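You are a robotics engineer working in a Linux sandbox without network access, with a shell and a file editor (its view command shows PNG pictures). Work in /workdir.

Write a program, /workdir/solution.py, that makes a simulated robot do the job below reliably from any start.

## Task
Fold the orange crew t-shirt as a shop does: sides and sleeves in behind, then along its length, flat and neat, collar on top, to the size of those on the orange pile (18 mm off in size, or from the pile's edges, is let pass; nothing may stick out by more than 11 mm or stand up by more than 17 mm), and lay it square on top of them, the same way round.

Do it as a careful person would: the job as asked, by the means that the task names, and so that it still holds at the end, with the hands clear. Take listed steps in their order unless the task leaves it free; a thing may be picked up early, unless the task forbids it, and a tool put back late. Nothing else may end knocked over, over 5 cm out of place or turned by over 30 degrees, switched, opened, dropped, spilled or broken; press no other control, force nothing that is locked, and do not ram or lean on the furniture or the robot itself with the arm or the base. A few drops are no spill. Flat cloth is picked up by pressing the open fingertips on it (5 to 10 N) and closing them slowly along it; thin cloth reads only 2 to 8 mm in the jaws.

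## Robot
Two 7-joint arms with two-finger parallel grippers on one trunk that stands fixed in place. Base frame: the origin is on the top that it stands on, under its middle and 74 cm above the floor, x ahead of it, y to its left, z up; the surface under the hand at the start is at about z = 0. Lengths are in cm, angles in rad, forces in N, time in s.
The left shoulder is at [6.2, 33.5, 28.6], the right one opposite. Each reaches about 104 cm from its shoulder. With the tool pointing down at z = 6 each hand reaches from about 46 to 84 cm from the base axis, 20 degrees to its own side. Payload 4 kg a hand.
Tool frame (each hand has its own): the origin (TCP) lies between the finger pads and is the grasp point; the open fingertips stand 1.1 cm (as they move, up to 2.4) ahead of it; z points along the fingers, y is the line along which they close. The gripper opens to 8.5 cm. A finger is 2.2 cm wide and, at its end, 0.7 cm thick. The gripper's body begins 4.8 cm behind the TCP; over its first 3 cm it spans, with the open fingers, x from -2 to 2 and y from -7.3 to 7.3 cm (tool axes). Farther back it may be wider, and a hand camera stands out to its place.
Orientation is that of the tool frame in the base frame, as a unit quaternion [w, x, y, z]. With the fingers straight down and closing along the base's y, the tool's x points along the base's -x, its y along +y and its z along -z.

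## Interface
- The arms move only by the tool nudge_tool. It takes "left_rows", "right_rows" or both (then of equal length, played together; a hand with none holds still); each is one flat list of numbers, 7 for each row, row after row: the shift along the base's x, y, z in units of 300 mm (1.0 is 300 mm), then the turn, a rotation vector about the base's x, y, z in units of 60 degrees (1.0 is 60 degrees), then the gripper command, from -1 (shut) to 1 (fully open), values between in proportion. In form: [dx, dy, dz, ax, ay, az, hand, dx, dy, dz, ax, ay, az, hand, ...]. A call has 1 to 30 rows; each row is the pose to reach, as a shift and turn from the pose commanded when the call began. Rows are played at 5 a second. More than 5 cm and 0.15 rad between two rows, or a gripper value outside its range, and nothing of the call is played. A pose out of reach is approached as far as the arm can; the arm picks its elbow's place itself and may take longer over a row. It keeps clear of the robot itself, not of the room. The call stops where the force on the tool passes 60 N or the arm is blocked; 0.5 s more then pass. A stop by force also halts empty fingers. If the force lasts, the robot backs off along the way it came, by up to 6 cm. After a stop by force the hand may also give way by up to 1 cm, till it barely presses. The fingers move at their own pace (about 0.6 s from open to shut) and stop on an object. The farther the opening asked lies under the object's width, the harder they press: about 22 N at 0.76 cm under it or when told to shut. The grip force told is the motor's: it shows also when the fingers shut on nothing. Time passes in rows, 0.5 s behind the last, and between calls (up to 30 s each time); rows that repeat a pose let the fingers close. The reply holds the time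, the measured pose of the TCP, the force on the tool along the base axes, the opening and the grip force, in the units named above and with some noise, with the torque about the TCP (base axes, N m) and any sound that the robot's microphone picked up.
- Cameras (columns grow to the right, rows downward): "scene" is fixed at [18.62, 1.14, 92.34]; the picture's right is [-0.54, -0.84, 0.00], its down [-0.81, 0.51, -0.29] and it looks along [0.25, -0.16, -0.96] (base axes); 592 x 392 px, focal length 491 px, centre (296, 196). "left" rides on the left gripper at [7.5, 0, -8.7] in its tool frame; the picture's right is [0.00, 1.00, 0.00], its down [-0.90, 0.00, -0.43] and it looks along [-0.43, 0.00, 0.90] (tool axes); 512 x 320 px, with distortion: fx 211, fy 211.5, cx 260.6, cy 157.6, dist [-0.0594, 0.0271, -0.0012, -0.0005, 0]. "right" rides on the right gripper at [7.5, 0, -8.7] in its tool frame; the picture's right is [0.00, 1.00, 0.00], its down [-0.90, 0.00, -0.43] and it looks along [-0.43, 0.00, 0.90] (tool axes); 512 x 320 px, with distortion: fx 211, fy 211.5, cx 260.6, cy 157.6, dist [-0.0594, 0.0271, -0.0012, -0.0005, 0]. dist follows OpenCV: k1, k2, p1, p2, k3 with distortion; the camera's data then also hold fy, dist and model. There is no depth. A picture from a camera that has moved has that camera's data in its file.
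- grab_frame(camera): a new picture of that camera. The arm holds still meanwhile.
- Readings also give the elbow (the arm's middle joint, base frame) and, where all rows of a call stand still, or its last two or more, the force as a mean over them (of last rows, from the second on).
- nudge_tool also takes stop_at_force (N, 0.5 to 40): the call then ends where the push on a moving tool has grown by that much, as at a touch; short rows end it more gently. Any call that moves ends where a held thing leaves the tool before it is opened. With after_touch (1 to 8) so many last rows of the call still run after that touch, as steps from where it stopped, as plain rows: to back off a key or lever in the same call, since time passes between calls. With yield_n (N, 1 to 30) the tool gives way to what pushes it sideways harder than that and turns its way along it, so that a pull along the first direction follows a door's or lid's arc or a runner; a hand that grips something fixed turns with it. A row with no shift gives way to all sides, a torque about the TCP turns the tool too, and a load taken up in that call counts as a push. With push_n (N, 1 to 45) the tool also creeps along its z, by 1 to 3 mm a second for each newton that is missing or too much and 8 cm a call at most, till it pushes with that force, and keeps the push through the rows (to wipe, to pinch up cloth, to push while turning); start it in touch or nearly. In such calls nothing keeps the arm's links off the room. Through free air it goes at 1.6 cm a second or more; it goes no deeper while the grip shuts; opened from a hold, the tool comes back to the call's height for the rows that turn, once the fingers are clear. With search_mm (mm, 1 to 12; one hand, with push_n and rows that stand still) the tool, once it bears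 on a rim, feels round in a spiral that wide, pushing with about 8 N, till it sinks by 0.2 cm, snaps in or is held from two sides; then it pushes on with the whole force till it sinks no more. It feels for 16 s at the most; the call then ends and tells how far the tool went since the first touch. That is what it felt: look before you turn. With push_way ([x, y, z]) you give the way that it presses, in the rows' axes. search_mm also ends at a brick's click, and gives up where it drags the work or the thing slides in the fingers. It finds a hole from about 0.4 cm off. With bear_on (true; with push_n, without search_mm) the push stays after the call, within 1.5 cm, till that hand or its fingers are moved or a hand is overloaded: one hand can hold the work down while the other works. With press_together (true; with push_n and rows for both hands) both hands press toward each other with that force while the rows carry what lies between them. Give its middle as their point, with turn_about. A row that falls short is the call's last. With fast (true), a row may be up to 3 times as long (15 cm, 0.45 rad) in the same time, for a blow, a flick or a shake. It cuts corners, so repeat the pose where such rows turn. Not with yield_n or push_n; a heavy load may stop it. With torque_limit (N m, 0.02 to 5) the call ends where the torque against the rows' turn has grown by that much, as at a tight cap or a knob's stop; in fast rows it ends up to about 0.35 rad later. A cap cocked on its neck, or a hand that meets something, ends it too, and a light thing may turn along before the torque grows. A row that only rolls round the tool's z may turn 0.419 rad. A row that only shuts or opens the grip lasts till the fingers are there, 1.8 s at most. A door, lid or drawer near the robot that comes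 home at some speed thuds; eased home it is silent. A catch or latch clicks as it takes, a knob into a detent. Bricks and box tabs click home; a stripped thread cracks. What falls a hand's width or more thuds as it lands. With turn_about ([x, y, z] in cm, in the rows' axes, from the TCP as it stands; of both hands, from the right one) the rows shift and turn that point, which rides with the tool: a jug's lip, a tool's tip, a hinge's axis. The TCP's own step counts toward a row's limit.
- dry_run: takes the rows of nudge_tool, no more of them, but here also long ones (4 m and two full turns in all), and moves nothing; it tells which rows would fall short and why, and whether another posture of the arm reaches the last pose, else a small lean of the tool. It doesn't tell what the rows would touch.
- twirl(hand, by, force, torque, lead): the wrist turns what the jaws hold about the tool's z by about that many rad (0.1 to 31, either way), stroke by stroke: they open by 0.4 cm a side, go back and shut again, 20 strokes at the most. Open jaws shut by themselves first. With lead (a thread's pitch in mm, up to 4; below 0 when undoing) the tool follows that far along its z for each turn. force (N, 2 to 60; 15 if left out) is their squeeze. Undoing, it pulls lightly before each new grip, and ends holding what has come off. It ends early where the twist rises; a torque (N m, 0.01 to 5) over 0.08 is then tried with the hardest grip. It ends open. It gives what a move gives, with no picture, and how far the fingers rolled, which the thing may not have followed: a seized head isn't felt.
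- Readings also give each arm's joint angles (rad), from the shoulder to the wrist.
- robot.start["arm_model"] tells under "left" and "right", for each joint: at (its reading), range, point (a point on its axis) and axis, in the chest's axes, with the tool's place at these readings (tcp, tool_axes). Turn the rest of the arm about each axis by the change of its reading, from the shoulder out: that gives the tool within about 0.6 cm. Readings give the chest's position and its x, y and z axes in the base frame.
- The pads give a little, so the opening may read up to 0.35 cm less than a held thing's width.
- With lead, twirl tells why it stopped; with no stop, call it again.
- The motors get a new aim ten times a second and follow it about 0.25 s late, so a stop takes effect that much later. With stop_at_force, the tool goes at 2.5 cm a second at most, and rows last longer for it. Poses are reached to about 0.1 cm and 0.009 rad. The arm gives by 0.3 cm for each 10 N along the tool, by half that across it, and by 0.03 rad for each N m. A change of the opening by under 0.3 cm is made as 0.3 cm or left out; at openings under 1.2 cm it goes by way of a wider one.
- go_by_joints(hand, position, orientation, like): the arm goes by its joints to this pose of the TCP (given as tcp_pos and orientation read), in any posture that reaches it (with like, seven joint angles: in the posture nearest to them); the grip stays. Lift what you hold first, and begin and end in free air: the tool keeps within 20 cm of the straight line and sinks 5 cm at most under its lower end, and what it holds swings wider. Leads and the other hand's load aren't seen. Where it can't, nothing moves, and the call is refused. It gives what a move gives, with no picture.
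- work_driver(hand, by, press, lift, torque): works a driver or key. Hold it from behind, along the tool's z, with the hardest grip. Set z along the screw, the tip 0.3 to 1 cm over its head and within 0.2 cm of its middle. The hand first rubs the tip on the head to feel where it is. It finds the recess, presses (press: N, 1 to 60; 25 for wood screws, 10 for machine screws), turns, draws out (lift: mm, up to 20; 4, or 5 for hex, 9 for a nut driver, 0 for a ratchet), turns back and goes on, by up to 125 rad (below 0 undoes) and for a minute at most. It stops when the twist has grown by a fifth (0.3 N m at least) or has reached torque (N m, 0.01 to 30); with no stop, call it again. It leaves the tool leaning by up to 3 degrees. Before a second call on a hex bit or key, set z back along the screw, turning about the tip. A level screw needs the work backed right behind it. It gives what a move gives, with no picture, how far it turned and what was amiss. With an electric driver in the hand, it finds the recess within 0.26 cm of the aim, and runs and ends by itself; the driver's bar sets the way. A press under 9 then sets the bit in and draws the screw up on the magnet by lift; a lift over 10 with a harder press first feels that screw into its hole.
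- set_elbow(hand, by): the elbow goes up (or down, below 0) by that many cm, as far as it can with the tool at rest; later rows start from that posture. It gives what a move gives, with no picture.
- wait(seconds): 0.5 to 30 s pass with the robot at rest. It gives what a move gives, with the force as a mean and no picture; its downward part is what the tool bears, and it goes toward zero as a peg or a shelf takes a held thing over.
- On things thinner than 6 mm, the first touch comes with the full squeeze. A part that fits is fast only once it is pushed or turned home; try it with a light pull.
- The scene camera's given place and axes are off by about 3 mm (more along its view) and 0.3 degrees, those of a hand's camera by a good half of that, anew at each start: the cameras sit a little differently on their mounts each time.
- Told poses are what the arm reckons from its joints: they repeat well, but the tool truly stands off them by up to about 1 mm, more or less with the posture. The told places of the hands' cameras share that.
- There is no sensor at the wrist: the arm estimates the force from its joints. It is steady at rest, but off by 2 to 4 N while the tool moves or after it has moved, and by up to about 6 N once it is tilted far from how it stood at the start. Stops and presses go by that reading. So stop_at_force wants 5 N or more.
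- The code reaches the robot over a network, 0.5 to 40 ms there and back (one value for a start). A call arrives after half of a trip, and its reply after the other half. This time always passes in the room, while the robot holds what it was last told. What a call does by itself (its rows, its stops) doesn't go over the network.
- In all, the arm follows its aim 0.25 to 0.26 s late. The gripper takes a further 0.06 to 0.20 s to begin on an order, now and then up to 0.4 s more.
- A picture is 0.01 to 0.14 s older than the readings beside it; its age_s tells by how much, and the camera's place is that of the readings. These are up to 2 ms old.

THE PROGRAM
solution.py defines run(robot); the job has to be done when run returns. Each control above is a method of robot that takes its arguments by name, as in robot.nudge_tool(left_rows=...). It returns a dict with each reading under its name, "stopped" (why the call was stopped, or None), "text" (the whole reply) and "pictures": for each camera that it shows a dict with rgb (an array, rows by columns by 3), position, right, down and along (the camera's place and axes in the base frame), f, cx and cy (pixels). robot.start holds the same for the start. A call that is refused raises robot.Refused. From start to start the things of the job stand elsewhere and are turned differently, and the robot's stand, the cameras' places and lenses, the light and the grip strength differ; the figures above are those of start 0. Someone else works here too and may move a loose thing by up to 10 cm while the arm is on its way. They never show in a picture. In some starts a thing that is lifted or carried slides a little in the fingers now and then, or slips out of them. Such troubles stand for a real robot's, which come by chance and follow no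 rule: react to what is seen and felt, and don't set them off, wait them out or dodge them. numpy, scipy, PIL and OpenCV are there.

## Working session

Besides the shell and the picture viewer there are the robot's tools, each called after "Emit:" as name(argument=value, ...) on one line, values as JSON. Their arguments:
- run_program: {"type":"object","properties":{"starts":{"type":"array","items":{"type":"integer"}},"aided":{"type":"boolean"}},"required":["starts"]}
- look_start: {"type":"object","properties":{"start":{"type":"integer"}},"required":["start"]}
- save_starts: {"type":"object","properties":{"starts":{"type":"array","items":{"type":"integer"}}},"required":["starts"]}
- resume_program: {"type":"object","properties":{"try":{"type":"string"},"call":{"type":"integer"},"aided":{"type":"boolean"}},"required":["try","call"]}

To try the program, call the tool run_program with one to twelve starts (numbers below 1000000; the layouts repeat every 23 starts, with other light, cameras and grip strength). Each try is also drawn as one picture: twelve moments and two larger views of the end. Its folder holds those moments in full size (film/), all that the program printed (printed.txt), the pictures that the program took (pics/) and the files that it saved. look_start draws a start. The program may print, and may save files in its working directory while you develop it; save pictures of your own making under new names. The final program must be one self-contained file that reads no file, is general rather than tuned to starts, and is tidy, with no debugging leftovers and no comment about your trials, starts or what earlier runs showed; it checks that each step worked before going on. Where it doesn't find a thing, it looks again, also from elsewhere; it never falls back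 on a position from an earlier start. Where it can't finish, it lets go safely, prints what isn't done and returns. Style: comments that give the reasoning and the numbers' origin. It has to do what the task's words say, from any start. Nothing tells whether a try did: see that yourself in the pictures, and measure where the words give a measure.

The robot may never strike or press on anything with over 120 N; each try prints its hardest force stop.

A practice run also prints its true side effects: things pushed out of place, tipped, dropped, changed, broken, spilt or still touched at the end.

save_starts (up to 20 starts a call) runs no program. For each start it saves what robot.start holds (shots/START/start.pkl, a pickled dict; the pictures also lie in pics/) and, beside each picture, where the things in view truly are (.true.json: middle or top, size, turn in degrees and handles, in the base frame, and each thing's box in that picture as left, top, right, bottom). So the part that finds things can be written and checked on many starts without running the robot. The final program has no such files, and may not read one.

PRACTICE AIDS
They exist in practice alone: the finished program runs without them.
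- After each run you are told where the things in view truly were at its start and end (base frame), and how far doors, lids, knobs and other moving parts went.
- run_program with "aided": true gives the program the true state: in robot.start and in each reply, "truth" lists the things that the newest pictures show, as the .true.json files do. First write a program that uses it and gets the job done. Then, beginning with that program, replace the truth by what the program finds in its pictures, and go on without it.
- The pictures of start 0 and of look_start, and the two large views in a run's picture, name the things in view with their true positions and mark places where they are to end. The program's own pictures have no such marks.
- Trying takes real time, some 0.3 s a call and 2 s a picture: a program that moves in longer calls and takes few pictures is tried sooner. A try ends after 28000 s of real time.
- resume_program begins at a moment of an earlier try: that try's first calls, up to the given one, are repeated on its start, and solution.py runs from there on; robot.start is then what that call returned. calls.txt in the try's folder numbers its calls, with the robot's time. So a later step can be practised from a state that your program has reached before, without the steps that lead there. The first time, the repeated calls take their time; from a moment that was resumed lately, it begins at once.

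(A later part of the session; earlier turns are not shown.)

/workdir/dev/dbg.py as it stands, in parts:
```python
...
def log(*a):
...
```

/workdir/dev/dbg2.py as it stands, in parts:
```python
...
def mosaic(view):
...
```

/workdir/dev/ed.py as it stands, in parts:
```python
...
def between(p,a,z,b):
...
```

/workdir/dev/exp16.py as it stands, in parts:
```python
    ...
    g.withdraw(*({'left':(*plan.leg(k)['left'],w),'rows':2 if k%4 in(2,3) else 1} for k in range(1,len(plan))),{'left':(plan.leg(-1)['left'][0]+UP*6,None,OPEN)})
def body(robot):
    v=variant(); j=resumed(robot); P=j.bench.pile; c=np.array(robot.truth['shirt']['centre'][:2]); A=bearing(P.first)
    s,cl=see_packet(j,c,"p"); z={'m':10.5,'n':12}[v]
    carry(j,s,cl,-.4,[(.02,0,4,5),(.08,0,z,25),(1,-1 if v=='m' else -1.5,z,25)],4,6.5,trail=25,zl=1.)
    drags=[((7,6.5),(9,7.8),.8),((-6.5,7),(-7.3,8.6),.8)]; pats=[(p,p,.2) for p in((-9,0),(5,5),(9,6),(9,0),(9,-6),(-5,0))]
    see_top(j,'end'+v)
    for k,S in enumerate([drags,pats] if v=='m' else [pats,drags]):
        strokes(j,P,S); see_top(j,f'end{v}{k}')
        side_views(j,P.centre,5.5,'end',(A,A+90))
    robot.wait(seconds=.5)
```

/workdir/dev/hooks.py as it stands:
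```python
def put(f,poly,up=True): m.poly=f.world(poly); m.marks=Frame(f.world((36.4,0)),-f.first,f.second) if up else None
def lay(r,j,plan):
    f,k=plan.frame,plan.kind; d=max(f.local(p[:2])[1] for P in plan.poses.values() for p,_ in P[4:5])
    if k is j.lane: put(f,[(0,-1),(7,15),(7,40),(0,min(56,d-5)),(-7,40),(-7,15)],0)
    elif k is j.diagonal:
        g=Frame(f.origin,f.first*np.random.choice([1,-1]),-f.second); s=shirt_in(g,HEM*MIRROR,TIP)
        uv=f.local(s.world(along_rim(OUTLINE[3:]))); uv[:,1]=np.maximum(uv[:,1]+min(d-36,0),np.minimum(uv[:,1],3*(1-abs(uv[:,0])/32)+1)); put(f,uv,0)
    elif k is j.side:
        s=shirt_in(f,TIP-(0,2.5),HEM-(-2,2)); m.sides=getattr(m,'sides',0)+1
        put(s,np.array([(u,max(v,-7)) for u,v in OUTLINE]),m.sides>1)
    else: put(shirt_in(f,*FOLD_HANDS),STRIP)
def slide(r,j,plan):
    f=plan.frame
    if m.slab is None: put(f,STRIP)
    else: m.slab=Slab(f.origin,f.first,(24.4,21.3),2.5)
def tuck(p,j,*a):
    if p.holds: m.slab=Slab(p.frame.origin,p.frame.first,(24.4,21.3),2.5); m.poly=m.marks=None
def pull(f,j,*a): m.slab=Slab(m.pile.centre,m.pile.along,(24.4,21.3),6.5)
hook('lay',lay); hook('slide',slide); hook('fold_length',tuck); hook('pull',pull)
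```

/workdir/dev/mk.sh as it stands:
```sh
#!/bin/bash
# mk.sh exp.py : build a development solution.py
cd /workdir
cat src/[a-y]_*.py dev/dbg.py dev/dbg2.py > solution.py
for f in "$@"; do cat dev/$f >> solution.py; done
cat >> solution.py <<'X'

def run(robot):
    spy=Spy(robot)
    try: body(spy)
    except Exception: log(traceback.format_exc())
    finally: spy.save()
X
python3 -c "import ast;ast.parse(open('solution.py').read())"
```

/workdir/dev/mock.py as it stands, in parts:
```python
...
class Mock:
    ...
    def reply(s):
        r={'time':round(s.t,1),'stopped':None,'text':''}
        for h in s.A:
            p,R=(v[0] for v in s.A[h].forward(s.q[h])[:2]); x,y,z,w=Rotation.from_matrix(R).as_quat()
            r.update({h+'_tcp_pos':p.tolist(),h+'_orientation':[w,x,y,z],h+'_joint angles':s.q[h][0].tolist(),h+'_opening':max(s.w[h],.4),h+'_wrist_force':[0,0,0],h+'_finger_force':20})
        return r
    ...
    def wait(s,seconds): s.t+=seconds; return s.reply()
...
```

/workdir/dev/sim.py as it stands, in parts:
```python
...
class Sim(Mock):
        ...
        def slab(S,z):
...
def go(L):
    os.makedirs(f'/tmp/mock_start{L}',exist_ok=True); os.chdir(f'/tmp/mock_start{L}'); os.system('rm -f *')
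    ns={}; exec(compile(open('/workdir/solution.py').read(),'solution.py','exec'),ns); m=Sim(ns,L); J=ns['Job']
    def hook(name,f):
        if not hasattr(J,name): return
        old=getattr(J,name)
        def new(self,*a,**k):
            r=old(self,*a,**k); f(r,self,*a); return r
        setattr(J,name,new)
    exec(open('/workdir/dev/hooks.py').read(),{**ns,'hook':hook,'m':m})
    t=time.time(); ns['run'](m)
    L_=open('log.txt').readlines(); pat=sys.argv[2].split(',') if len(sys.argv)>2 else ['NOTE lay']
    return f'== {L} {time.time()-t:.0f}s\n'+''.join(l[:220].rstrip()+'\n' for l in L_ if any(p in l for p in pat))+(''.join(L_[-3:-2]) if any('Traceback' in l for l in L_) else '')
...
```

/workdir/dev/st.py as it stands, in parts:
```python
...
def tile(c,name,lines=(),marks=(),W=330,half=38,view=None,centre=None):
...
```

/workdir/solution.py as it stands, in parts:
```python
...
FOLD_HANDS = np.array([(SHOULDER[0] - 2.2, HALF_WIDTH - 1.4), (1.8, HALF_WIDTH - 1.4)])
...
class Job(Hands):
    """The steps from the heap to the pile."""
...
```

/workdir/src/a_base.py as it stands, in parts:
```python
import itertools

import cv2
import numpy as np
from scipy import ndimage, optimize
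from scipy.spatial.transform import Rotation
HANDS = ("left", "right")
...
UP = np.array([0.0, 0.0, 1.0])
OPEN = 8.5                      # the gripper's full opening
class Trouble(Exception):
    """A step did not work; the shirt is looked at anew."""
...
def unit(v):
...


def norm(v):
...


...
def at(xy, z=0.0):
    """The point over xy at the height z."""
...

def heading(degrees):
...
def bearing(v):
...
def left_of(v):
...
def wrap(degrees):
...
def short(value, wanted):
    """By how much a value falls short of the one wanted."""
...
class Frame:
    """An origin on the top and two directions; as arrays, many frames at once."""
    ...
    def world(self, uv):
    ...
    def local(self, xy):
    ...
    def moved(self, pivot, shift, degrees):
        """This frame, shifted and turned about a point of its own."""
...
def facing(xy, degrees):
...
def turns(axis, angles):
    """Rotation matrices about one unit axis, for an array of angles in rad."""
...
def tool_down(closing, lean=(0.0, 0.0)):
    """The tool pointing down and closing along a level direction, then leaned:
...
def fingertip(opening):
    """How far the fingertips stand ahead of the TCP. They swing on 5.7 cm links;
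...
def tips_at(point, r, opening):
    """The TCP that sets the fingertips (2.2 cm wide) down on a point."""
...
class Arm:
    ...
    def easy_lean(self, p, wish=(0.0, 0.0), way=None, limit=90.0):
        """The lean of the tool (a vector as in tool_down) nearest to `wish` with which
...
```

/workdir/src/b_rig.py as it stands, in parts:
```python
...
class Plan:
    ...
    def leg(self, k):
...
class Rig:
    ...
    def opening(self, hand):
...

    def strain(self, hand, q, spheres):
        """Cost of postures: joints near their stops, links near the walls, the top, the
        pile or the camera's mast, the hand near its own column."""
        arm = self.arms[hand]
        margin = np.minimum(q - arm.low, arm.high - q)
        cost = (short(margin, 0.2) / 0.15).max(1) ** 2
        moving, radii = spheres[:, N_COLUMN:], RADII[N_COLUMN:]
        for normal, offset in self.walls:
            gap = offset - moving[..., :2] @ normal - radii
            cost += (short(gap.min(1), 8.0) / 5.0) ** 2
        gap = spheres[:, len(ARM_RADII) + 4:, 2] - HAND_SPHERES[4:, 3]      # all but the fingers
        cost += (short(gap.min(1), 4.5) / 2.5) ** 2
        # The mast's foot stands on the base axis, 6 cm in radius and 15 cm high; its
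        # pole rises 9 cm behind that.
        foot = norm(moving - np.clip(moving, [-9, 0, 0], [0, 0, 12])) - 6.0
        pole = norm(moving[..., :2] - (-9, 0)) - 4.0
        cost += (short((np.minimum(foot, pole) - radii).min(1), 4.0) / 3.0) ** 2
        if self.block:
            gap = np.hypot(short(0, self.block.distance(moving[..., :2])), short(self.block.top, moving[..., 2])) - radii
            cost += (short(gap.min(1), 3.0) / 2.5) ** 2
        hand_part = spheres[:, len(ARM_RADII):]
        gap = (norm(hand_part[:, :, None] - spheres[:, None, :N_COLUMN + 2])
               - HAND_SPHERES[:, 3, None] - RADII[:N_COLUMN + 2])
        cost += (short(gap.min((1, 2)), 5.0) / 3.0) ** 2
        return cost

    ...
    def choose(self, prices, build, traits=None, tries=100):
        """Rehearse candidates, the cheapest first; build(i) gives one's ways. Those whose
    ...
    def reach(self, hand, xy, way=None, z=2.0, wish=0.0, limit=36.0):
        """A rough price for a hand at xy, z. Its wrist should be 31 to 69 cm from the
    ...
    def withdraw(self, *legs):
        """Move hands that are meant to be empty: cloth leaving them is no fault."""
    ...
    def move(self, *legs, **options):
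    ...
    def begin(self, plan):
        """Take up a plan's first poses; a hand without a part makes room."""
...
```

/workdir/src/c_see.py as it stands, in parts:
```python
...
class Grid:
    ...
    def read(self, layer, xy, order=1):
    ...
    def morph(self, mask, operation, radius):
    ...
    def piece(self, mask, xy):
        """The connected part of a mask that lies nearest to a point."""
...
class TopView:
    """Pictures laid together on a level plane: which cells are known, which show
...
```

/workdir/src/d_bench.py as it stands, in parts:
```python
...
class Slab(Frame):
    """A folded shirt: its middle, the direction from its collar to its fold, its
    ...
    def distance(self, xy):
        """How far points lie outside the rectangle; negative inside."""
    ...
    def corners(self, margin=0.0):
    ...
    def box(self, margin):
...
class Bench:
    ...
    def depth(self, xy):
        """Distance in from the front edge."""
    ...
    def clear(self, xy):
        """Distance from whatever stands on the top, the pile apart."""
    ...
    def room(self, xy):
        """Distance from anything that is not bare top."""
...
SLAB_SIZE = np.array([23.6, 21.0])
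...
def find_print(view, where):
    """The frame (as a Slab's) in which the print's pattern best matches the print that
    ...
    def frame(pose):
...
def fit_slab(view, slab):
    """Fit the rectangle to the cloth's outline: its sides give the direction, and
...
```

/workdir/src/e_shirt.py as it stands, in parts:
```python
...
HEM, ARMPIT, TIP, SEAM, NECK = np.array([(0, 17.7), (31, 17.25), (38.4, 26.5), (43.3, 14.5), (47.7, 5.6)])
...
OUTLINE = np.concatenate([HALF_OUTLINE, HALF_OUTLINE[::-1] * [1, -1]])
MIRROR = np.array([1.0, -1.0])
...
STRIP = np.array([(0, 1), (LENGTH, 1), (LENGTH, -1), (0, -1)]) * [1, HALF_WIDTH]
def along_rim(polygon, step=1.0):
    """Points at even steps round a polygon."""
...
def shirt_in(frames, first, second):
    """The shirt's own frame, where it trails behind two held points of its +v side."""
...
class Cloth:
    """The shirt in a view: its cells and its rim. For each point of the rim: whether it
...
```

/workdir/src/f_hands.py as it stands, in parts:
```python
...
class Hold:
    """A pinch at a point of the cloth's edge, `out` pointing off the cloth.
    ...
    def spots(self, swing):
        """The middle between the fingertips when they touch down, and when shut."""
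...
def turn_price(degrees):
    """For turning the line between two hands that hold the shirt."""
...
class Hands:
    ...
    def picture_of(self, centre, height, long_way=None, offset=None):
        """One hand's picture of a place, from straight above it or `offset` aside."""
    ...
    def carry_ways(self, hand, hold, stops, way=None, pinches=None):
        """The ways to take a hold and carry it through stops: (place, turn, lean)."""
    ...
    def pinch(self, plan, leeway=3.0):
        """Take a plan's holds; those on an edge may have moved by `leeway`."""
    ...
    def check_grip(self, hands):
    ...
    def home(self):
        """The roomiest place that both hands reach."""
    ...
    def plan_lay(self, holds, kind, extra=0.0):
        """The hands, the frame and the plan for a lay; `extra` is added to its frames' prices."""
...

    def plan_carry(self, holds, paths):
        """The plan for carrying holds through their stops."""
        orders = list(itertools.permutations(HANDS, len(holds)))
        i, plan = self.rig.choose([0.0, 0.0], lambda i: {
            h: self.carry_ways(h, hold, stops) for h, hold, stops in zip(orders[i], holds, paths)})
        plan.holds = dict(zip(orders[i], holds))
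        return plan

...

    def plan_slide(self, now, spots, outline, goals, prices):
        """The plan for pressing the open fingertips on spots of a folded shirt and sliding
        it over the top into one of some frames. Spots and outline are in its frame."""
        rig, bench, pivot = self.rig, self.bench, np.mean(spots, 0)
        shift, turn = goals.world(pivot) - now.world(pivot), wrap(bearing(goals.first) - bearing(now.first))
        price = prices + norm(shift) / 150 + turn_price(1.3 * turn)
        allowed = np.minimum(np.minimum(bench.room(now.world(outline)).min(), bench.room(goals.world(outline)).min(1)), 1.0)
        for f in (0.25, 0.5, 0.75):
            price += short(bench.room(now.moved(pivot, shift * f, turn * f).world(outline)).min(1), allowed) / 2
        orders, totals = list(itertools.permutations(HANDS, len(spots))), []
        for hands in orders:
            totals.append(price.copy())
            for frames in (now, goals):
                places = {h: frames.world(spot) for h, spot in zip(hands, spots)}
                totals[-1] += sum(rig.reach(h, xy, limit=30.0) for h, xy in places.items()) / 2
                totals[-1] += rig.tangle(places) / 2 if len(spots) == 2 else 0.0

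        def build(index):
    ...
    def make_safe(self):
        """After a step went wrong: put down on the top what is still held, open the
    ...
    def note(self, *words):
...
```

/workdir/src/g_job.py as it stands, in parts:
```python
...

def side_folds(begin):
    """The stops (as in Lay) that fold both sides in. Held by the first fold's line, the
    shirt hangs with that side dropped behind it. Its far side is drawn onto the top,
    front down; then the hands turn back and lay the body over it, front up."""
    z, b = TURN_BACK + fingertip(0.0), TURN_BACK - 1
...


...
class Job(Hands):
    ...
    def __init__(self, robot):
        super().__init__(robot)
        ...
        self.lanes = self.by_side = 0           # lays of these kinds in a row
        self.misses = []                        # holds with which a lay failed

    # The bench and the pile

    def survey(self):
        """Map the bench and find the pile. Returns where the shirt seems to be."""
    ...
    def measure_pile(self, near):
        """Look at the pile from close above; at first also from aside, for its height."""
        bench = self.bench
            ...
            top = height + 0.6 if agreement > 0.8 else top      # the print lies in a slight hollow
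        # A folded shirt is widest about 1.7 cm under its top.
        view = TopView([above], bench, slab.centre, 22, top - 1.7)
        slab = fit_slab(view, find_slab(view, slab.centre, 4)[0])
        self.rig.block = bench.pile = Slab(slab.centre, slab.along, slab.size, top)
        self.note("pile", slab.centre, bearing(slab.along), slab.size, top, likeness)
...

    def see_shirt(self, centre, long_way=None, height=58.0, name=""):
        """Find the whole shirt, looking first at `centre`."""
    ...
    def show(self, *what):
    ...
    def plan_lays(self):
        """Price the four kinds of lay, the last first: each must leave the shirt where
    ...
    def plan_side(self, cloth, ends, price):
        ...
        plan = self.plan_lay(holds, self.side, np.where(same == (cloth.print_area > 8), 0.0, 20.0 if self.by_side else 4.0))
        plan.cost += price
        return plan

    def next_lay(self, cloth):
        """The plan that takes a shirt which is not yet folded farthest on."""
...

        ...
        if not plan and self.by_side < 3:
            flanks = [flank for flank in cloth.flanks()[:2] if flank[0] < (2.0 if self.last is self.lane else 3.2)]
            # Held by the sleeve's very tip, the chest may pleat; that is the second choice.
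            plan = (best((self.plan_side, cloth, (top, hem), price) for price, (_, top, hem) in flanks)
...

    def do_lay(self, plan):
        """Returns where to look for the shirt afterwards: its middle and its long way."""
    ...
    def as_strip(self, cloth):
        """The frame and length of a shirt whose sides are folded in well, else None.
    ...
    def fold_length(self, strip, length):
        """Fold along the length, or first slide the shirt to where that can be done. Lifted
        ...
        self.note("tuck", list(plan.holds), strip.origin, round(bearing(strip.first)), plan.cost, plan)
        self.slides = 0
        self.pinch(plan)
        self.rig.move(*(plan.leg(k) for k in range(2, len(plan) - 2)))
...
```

```bash
cd /workdir; python3 - <<'E'
import sys; sys.path.insert(0,'dev'); from ed import *
sub(G,'''            flanks = [flank for flank in cloth.flanks()[:2] if flank[0] < (2.0 if self.last is self.lane else 3.2)]
''','''            flanks = cloth.flanks()[:2]
            flanks = [flank for flank in flanks if flank[0] < min(3.2 if self.last is self.diagonal else 2.2, flanks[0][0] + 0.5)]
''')
sub(G,"        plan.cost += price\n","        plan.cost += 3 * price\n")
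between(F,"    def plan_slide(self","        orders, totals = list(",'''    def slide_room(self, xy):
        """The least room round an outline that is slid; it may hang 3 cm over the top's edge."""
        bench = self.bench
        return np.min([bench.clear(xy), bench.pile.distance(xy) - 1, bench.depth(xy) + 4], 0).min(-1)

    def slide_price(self, starts, goals, pivot, outline):
        """A price for straight slides between frames, and for what the outline would meet."""
        shift, turn = goals.world(pivot) - starts.world(pivot), wrap(bearing(goals.first) - bearing(starts.first))
        rooms = np.array([self.slide_room(starts.moved(pivot, shift * f, turn * f).world(outline)) for f in np.linspace(0, 1, 7)])
        return norm(shift) / 150 + turn_price(1.3 * turn) + short(rooms, np.minimum(rooms[[0, -1]].min(0), 1.0)).sum(0) / 2

    def plan_slide(self, now, spots, outline, goals, prices):
        """The plan for pressing the open fingertips on spots of a folded shirt and sliding
        it over the top into one of some frames. Spots and outline are in its frame."""
        rig, pivot = self.rig, np.mean(spots, 0)
        shift, turn = goals.world(pivot) - now.world(pivot), wrap(bearing(goals.first) - bearing(now.first))
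        price = prices + self.slide_price(now, goals, pivot, outline)
''')
open('src/h_pile.py','w').write('''
    # Onto the pile. Often only one hand reaches it, and from one hand the folded shirt cannot
    # hang without falling open. So it is slid to a berth beside the pile and drawn up from there.

    def see_folded(self, centre, base):
        """A folded shirt that lies on the height `base`: its view, the frame of its print,
        and how well that matches. Its outline is 1 cm, its print 2.3 cm over the base."""
        picture = self.picture_of(centre, 42)
        views = [TopView([picture], self.bench, centre, 30, base + z, None if base else self.bench.pile.box(1.5)) for z in (1.0, 2.3)]
        if not views[0].cloth.any() or not views[1].cloth.any():
            raise Trouble("the folded shirt is not in sight")
        return views[0], *find_print(views[1], norm(views[1].grid.xy - centre) < 18)

    def see_packet(self, centre):
        """The folded shirt on the top: its slab, its rim and the frame of its print; None if
        it is not neat or not of the pile's size."""
        for _ in range(2):
            view, marks, match = self.see_folded(centre, 0.0)
            cloth = Cloth(view, self.bench)
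            if norm(cloth.centre - centre) < 5 and match > 0.85:
                break
            centre = cloth.centre
        packet = fit_slab(view, Slab(cloth.centre, marks.first, SLAB_SIZE, 2.3))
        off, out = np.abs(packet.size - self.bench.pile.size).max(), packet.distance(cloth.rim).max()
        self.show(cloth, "packet", [packet.corners()])
        self.note("packet", packet.centre, round(bearing(packet.first)), packet.size, round(out, 1), round(match, 2), packet.local(marks.origin), round(wrap(bearing(marks.first) - bearing(packet.first)), 1), round(cloth.area / packet.size.prod(), 2))
        if match < 0.85 or off > self.leeway() or out > 1.0 or cloth.area < 0.85 * packet.size.prod():
            return None
        return packet, cloth.rim, marks

    def leeway(self):
        """Of the 1.8 cm that the task lets pass, a part is kept back for errors of measure."""
        return min(1.4 + 0.1 * self.tucks, 1.8)

    def plan_pull(self, packet):
        """The plan for drawing the packet onto the pile by the middle of its nearer side.
        It follows the hand like a cart with its axle TAIL behind, so that axle is led along
        a smooth curve. The plan's `bend` sums up how much that curve turns."""
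        pile = self.bench.pile
        side = np.sign((pile.centre - packet.centre) @ pile.second)
        out, end = side * packet.second, side * pile.second
        hold = Hold(packet.world((-0.3, side * packet.size[1] / 2)), out, self.bite, self.bite + 2.5)
        goal = pile.world(packet.local(hold.spots(0)[1])) + 0.4 * end       # the pile gives a little
        first, last = hold.spots(0)[1] - TAIL * out, goal - TAIL * end
        length = norm(last - first)
        a, b = (wrap(bearing(last - first) - bearing(way)) for way in (out, end))
        curve = interpolate.CubicHermiteSpline((0, 1), (first, last), (out * length, end * length))

        def stop(f, ahead, z, trail):
            way = unit(curve(f, 1))
            tips = at(curve(f) + (TAIL + ahead) * way, z)
            return (tips + fingertip(0.0) * at(way * np.sin(np.radians(trail)), np.cos(np.radians(trail))),
                    wrap(bearing(way) - bearing(out)), -way * trail)

        # 6.6 cm over the pile the drooping corners just clear its edge; held higher, the packet curls.
        stops = [stop(0.02, 0, 4, 5)] + [stop(f, -f, pile.top + 6.6, 25) for f in np.linspace(0.08, 1, 6)]
        stops += [stop(1, 0, pile.top + 1, 25), stop(1, 4, pile.top + 4.5, 25), stop(1, 4, pile.top + 11, 0)]
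        with self.rig.on_pile():
            plan = self.plan_carry([hold], [stops], left_of(end))
        plan.side, plan.bend = side, abs(a) + abs(b) + abs(a + b) + 4 * short(3.5, abs(length - BERTH - 1.5))
        return plan

    def berth(self, size):
        """The best place from which to draw the packet onto the pile, and the bend of that pull."""
        pile = self.bench.pile
        side, turn = (v.ravel() for v in np.meshgrid((1, -1), np.arange(-40, 41, 5)))
        end, axle = bearing(pile.first) + 90 * side, TAIL + self.bite - size[1] / 2
        centre = pile.centre - axle * heading(end) - BERTH * heading(end - turn / 2) + axle * heading(end - turn)
        berths = facing(centre, bearing(pile.first) - turn)
        outline = along_rim(Slab((0, 0), (1, 0), size, 0).corners(), 4.0)
        price = (turn / 20) ** 2 + short(self.slide_room(berths.world(outline)), 2.0) + norm(centre - self.home()) / 20
        for i in np.argsort(price)[:12]:
            try:
                return berths[i], self.plan_pull(Slab(centre[i], berths.first[i], size, 0)).bend
            except Trouble:
                continue
        raise Trouble("no hand reaches the pile")

    def slide_toward(self, packet, berth):
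        """Slide the packet to the berth, or to a place on the way. Returns where it is then."""
        bench, pivot = self.bench, np.zeros(2)
        outline = along_rim(packet.local(packet.corners()), 4.0)
        xy = bench.grid.xy[::3, ::3].reshape(-1, 2)
        xy = np.r_[[berth.origin, packet.centre], xy[(bench.room(xy) > 9) & (norm(xy - packet.centre) < 70)]]
        place, share = (v.ravel() for v in np.meshgrid(range(len(xy)), (1, 0.75, 0.5, 0.25, 0)))
        left = (1 - share) * wrap(bearing(berth.first) - bearing(packet.first))
        goals = facing(xy[place], bearing(berth.first) - left)
        prices = (self.slide_price(goals, berth, pivot, outline) + norm(goals.origin - berth.origin) / 25 + np.abs(left) / 45
                  + short(self.slide_room(goals.world(outline)), min(self.slide_room(berth.world(outline)), 2.0)))
        stays = (norm(goals.origin - packet.centre) < 6) & (np.abs(wrap(bearing(goals.first) - bearing(packet.first))) < 15)
        prices[1:] += 0.5 + 3 * stays[1:]
        plan = self.plan_slide(packet, pivot[None], outline, goals, prices)
        self.slide(plan)
        return plan.frame.origin

    def pull(self, plan):
        rig, (hand,) = self.rig, plan.holds
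        self.pinch(plan, leeway=1.5)
        if rig.opening(hand) < 0.4:         # both halves read 0.5 cm or more, the upper one alone 0.3
            self.bite = min(self.bite + 0.6, 5.8)
            raise Trouble("only the upper half was pinched")
        rig.move(*(plan.leg(k) | {"step": 3.0} for k in range(2, len(plan) - 2)))
        self.check_grip(plan.holds)
        # Only the outer finger moves as they open; any drag on the upper half would ruck it.
        p, r = rig.aim[hand]
        outward = r[:, 1] * np.sign(r[:2, 1] @ self.bench.pile.second) * plan.side
        rig.withdraw({hand: (p + 2.3 * outward + 0.3 * r[:, 2], None, 5.0), "rows": 4},
                     {hand: (p + 2.3 * outward - 4 * r[:, 2] + 2 * UP,)}, {hand: (*plan.leg(-1)[hand], OPEN)})

    def stroke(self, strokes, opening=3.0):
        """Strokes over the shirt on the pile, each from, to (in the pile's frame) and height."""
        rig, pile = self.rig, self.bench.pile
        stops = [stop for a, b, z in strokes for stop in ((a, 5.5), (a, z), (b, z), (b, 5.5))]

        def ways(i):
            found = []
            for closing in (pile.first, -pile.first, pile.second, -pile.second):
                r = tool_down(closing, rig.arms[HANDS[i]].easy_lean(at(pile.centre, pile.top + 2), way=left_of(closing), limit=36))
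                found.append((0.3 * abs(closing @ pile.second), [(tips_at(at(pile.world(uv), pile.top + z), r, opening), r)
                                                                 for uv, z in [(stops[0][0], 11), *stops, (stops[-1][0], 11)]], None))
            return {HANDS[i]: found}

        with rig.on_pile():
            i, plan = rig.choose([rig.reach(h, pile.centre) for h in HANDS], ways)
        rig.begin(plan)
        rig.move(*({HANDS[i]: (*plan.leg(k)[HANDS[i]], opening), "rows": 2 if k % 4 in (2, 3) else 1} for k in range(1, len(plan))),
                 {HANDS[i]: (None, None, OPEN), "rows": 3})

    def smooth(self, side):
        """The corners that led have lagged by about 2 cm, which leaves humps beside them: brush
        them out lightly (pressed, the cloth is 0.7 cm thick), then pat the collar and the fold."""
        strokes = [((7, 6.5), (9, 7.8), 0.8), ((-6.5, 7), (-7.3, 8.6), 0.8)]
        strokes += [(uv, uv, 0.2) for uv in ((-9, 0), (-5, 0), (5, 5), (9, 6), (9, 0), (9, -6))]
        self.stroke([(np.array(a) * (1, side), np.array(b) * (1, side), z) for a, b, z in strokes])

    def lies_well(self, rim):
        """Whether the shirt lies square on the pile. Its edges show where they stand out; where
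        they fall short, they are told by the print, in whose frame its `rim` is given."""
        pile = self.bench.pile
        view, marks, match = self.see_folded(pile.centre, pile.top)
        seen = pile.local(view.grid.outline(view.grid.piece(view.grid.morph(view.cloth, cv2.MORPH_OPEN, 0.5), pile.centre)))
        told = pile.local(marks.world(rim))
        over, reckoned = (np.r_[-uv.min(0), uv.max(0)] - np.tile(pile.size / 2, 2) for uv in (seen, told))
        turn = wrap(bearing(marks.first) - bearing(pile.first))
        self.show_top(view, "onpile", [pile.corners(), marks.world(rim)])
        self.note("onpile", over, reckoned, round(turn, 1), round(match, 2))
        return match > 0.85 and abs(turn) < 7 and max(over.max(), -reckoned.min()) < self.leeway()

    def show_top(self, *what):
        pass

    def lift_off(self):
        """Take the shirt off the pile again. Returns where to look for it."""
        pile = self.bench.pile
        with self.rig.on_pile():
            plan = self.plan_lay([Hold(pile.world((-6, 0)), pile.first, 0.0, 7.0, pile.second, (0, 45, 90), support=pile.top)], self.lane)
        return self.do_lay(plan)

    def stack(self, centre):
        """Bring the folded shirt onto the pile. Returns whether it lies well there, or None if
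        it is not fit for that."""
        checked = False
        for _ in range(10):
            found = self.see_packet(centre)
            if found is None:
                return None
            packet, rim, marks = found
            if not checked and norm(packet.centre - self.bench.pile.centre) < BERTH + 8:
                checked = self.measure_pile(self.bench.pile.centre)
            berth, bend = self.berth(packet.size)
            try:
                plan = self.plan_pull(packet)
            except Trouble:
                plan = None
            self.note("berth", berth.origin, round(bearing(berth.first)), round(bend), plan and round(plan.bend))
            if plan and plan.bend < bend + 14:
                self.note("pull", plan.cost, plan)
                self.pull(plan)
                self.smooth(plan.side)
                return self.lies_well(marks.local(rim))
            centre = self.slide_toward(packet, berth)
        return None

    # The whole

    def step(self):
        """Look at the shirt and take it a step on. Returns whether the job is done."""
        cloth = self.see_shirt(*self.look, name=self.name)
        self.look = cloth.centre, None
        if cloth.shirt and cloth.area < 700:        # a packet covers 530 cm2, a strip 950
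            self.last = None
            done = self.stack(cloth.centre)
            if done:
                return True
            self.name = "lane"
            if done is False:
                self.look = self.lift_off()
                return False
            cloth = self.see_shirt(*self.look, name="badpacket")
        strip = self.as_strip(cloth)
        if strip:
            self.look = self.fold_length(*strip)
            self.name = "strip" if self.slides else "tucked"
        else:
            self.look = self.do_lay(self.next_lay(cloth))
            self.name = {self.lane: "lane", self.diagonal: "diag", self.side: "side", self.fold: "strip"}[self.last]
        return False

    def do(self, steps=70):
        self.look, self.name = (self.survey(), None), "heap"
        self.plan_lays()
        for _ in range(steps):
            try:
                if self.step():
                    return
            except Trouble as why:
                self.note("Trouble", why)
                self.make_safe()
                self.name = "unknown"
        raise Trouble("the shirt would not come out neat enough")
''')
sub(G,"        self.misses = []                        # holds with which a lay failed\n","""        self.misses = []                        # holds with which a lay failed
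        self.slides = self.tucks = 0
        self.bite = 4.0                         # of the pinch that draws the packet onto the pile
""")
sub(G,"        self.slides = 0\n","        self.slides, self.tucks = 0, self.tucks + 1\n")
sub(G,"def side_folds(","TAIL, BERTH = 18.0, 28.0        # see plan_pull; the berth leaves room for a finger by the pile\n\n\ndef side_folds(")
sub(G,"Slab(slab.centre, slab.along, slab.size, top)","Slab(slab.centre, slab.along, slab.size + (0.4, 0), top)     # its ends are rounded")
sub(G,"""        # A folded shirt is widest about 1.7 cm under its top.""","""        # A folded shirt is widest about 1.7 cm under its top.""")
sub(F,'''    def plan_carry(self, holds, paths):''','''    def plan_carry(self, holds, paths, way=None):''')
sub(F,"self.carry_ways(h, hold, stops) for","self.carry_ways(h, hold, stops, way) for")
sub(A,"import itertools\n","import contextlib\nimport itertools\n")
sub(A,"from scipy import ndimage, optimize","from scipy import interpolate, ndimage, optimize")
sub(B,"    def strain(self","""    @contextlib.contextmanager
    def on_pile(self):
        \"\"\"Within this, moves may touch the pile.\"\"\"
        pile, self.block = self.block, None
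        try:
            yield
        finally:
            self.block = pile

    def strain(self""")
open('dev/full.py','w').write('''def body(robot):
    j=Job(robot)
    try: j.do(int(open('/workdir/dev/steps.txt').read())); log('RESULT done')
    except Trouble as w: log('RESULT not done',w)
    robot.wait(seconds=.5)
''')
open('dev/dbg2.py','a').write('''
def _top(self,view,name,lines=()):
    t=self.rig.robot.truth; sh=t.get('shirt'); show(view.grid,mosaic(view),name,sh['own_corners']+[sh['neck']] if sh else [],lines)
    if sh and 'pile' in t:
        P=facing(t['pile']['centre'][:2],t['pile']['yaw']-90)
        log('TRUTH c',P.local(np.array(sh['centre'][:2])).round(1),'top',sh['top_z'],'corners',P.local(np.array(sh['corners'])[:,:2]).round(1).tolist(),'own',P.local(np.array(sh['own_corners']+[sh['neck']])[:,:2]).round(1).tolist(),'pile moved',self.bench.pile.local(P.origin).round(1))
Job.show_top=_top
''')
open('dev/hooks.py','w').write('''def put(f,poly,up=True): m.poly=f.world(poly); m.marks=Frame(f.world((36.4,0)),-f.first,f.second) if up else None
def lay(r,j,plan):
    f,k=plan.frame,plan.kind; d=max(f.local(p[:2])[1] for P in plan.poses.values() for p,_ in P[4:5]); m.slab=None
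    if k is j.lane: put(f,[(0,-1),(7,15),(7,40),(0,min(56,d-5)),(-7,40),(-7,15)],0)
    elif k is j.diagonal:
        g=Frame(f.origin,f.first*np.random.choice([1,-1]),-f.second); s=shirt_in(g,HEM*MIRROR,TIP)
        uv=f.local(s.world(along_rim(OUTLINE[3:]))); uv[:,1]=np.maximum(uv[:,1]+min(d-36,0),np.minimum(uv[:,1],3*(1-abs(uv[:,0])/32)+1)); put(f,uv,0)
    elif k is j.side:
        s=shirt_in(f,*SIDE_HANDS); m.sides=getattr(m,'sides',0)+1
        put(s,np.array([(u,np.clip(v,-9,18)) for u,v in along_rim(OUTLINE)]),m.sides>1)
    else: put(shirt_in(f,*FOLD_HANDS),STRIP)
def slide(r,j,plan):
    f=plan.frame
    if m.slab is None: put(f,STRIP)
    else: m.slab=Slab(f.origin,f.first,(24.4,21.3),2.8)
def tuck(r,j,*a):
    if not j.slides: m.slab=Slab(*r,(24.4,21.3),2.8); m.poly=m.marks=None
def pull(f,j,*a): m.slab=Slab(m.pile.centre,m.pile.along,(24.4,21.3),6.9)
hook('lay',lay); hook('slide',slide); hook('fold_length',tuck); hook('pull',pull)
''')
E
sed -i 's/max(s.w\[h\],.4)/max(s.w[h],.5)/' dev/mock.py
echo 12 > dev/steps.txt; dev/mk.sh full.py; export OMP_NUM_THREADS=1; timeout 570 python3 dev/sim.py 0,1,2,8 'NOTE lay,Trouble,RESULT,NOTE slide,NOTE tuck,berth,onpile,NOTE no,NOTE pull,NOTE packet,Error' | sed 's/ cpu.*//' | cut -c1-150
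```

```text
== 0 62s
NOTE lay ('right',) [42.0, 12.0] 170 80 64.0 0.08 0.05 0.04
NOTE lay ('right', 'left') [56.0, -20.0] -90 0 40.0 0.43 0.35 0.29
NOTE lay ('left', 'right') [48.0, -12.0] 100 10 18 0.12 0.07 0.01
NOTE lay ('left', 'right') [28.0, -22.0] 120 -150 18 0.45 0.4 0.21
NOTE lay ('left', 'right') [36.0, -12.0] 90 180 -6 1.16 1.1 0.97
NOTE no the shirt's side is not flat
NOTE tuck ['right', 'left'] [44.6, -34.5] 90 1.14
NOTE packet [44.6, -40.2] -90 [24.3, 21.3] -0.1 0.94 [0.0, 0.0] 0.2 0.99
    try: j.do(int(open('/workdir/dev/steps.txt').read())); log('RESULT done')
    berth, bend = self.berth(packet.size)
  File "solution.py", line 2007, in berth
TypeError: tuple indices must be integers or slices, not tuple
TypeError: tuple indices must be integers or slices, not tuple
== 1 60s
NOTE lay ('right',) [18.0, 6.0] -160 110 64.0 0.12 0.09 0.06
NOTE lay ('right',) [18.0, 6.0] -160 110 64.0 0.11 0.09 0.06
NOTE lay ('right', 'left') [52.0, -18.0] -90 0 34.0 0.68 0.56 0.47
NOTE lay ('left', 'right') [44.0, -12.0] 100 10 13 0.3 0.25 0.21
NOTE lay ('left', 'right') [22.0, -28.0] 100 -170 18 0.97 0.92 0.46
NOTE lay ('left', 'right') [30.0, -16.0] 90 180 -6 1.88 1.76 1.49
NOTE no the shirt's side is not flat
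NOTE tuck ['right', 'left'] [38.6, -38.5] 90 1.52
NOTE packet [38.6, -44.2] -90 [24.3, 21.2] -0.0 0.94 [0.0, 0.0] 0.4 0.98
    try: j.do(int(open('/workdir/dev/steps.txt').read())); log('RESULT done')
    berth, bend = self.berth(packet.size)
  File "solution.py", line 2007, in berth
TypeError: tuple indices must be integers or slices, not tuple
TypeError: tuple indices must be integers or slices, not tuple
== 2 71s
NOTE lay ('left',) [28.0, -16.0] -10 -100 64.0 0.27 0.11 0.02
NOTE lay ('left',) [28.0, -16.0] -10 -100 64.0 0.06 0.04 0.02
NOTE lay ('left', 'right') [30.0, 32.0] 60 150 40.0 0.59 0.38 0.27
NOTE lay ('left', 'right') [30.0, 20.0] 50 140 18 0.53 0.41 0.31
NOTE lay ('left', 'right') [52.0, 8.0] 50 -40 18 0.39 0.35 0.31
NOTE no the shirt's side is not flat
NOTE lay ('left', 'right') [50.0, 14.0] 60 -30 -6 1.09 1.02 0.98
NOTE tuck ['left', 'right'] [31.3, -1.1] 60 1.09
NOTE packet [28.4, -6.1] -120 [24.3, 21.2] -0.1 0.93 [-0.0, -0.0] -0.1 0.98
    try: j.do(int(open('/workdir/dev/steps.txt').read())); log('RESULT done')
    berth, bend = self.berth(packet.size)
  File "solution.py", line 2007, in berth
TypeError: tuple indices must be integers or slices, not tuple
TypeError: tuple indices must be integers or slices, not tuple
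== 8 114s
NOTE lay ('left',) [28.0, -32.0] 0 -90 64.0 0.2 0.17 0.16
NOTE lay ('left', 'right') [16.0, 42.0] 110 -160 24.0 3.71 3.42 3.23
NOTE lay ('right',) [26.0, 28.0] 180 90 64.0 0.21 0.18 0.17
NOTE lay ('right', 'left') [16.0, 42.0] -70 -160 24.0 3.8 3.46 3.25
NOTE no the arms do not reach
NOTE no the arms do not reach the holds
NOTE lay ('left',) [28.0, -32.0] 0 -90 64.0 0.59 0.3 0.16
NOTE lay ('left', 'right') [16.0, 42.0] 110 -160 24.0 3.71 3.42 3.23
NOTE lay ('right',) [26.0, 28.0] 180 90 64.0 0.21 0.18 0.17
NOTE lay ('right', 'left') [16.0, 42.0] -70 -160 24.0 3.8 3.46 3.25
NOTE no the arms do not reach
NOTE no the arms do not reach the holds
NOTE lay ('left',) [28.0, -32.0] 0 -90 64.0 0.59 0.3 0.16
NOTE lay ('left', 'right') [16.0, 42.0] 110 -160 24.0 3.71 3.42 3.23
NOTE no the arms do not reach
NOTE no the arms do not reach the holds
NOTE lay ('left',) [28.0, -32.0] 0 -90 64.0 0.59 0.3 0.16
NOTE lay ('left', 'right') [16.0, 42.0] 110 -160 24.0 3.71 3.42 3.23
RESULT not done the shirt would not come out neat enough
```

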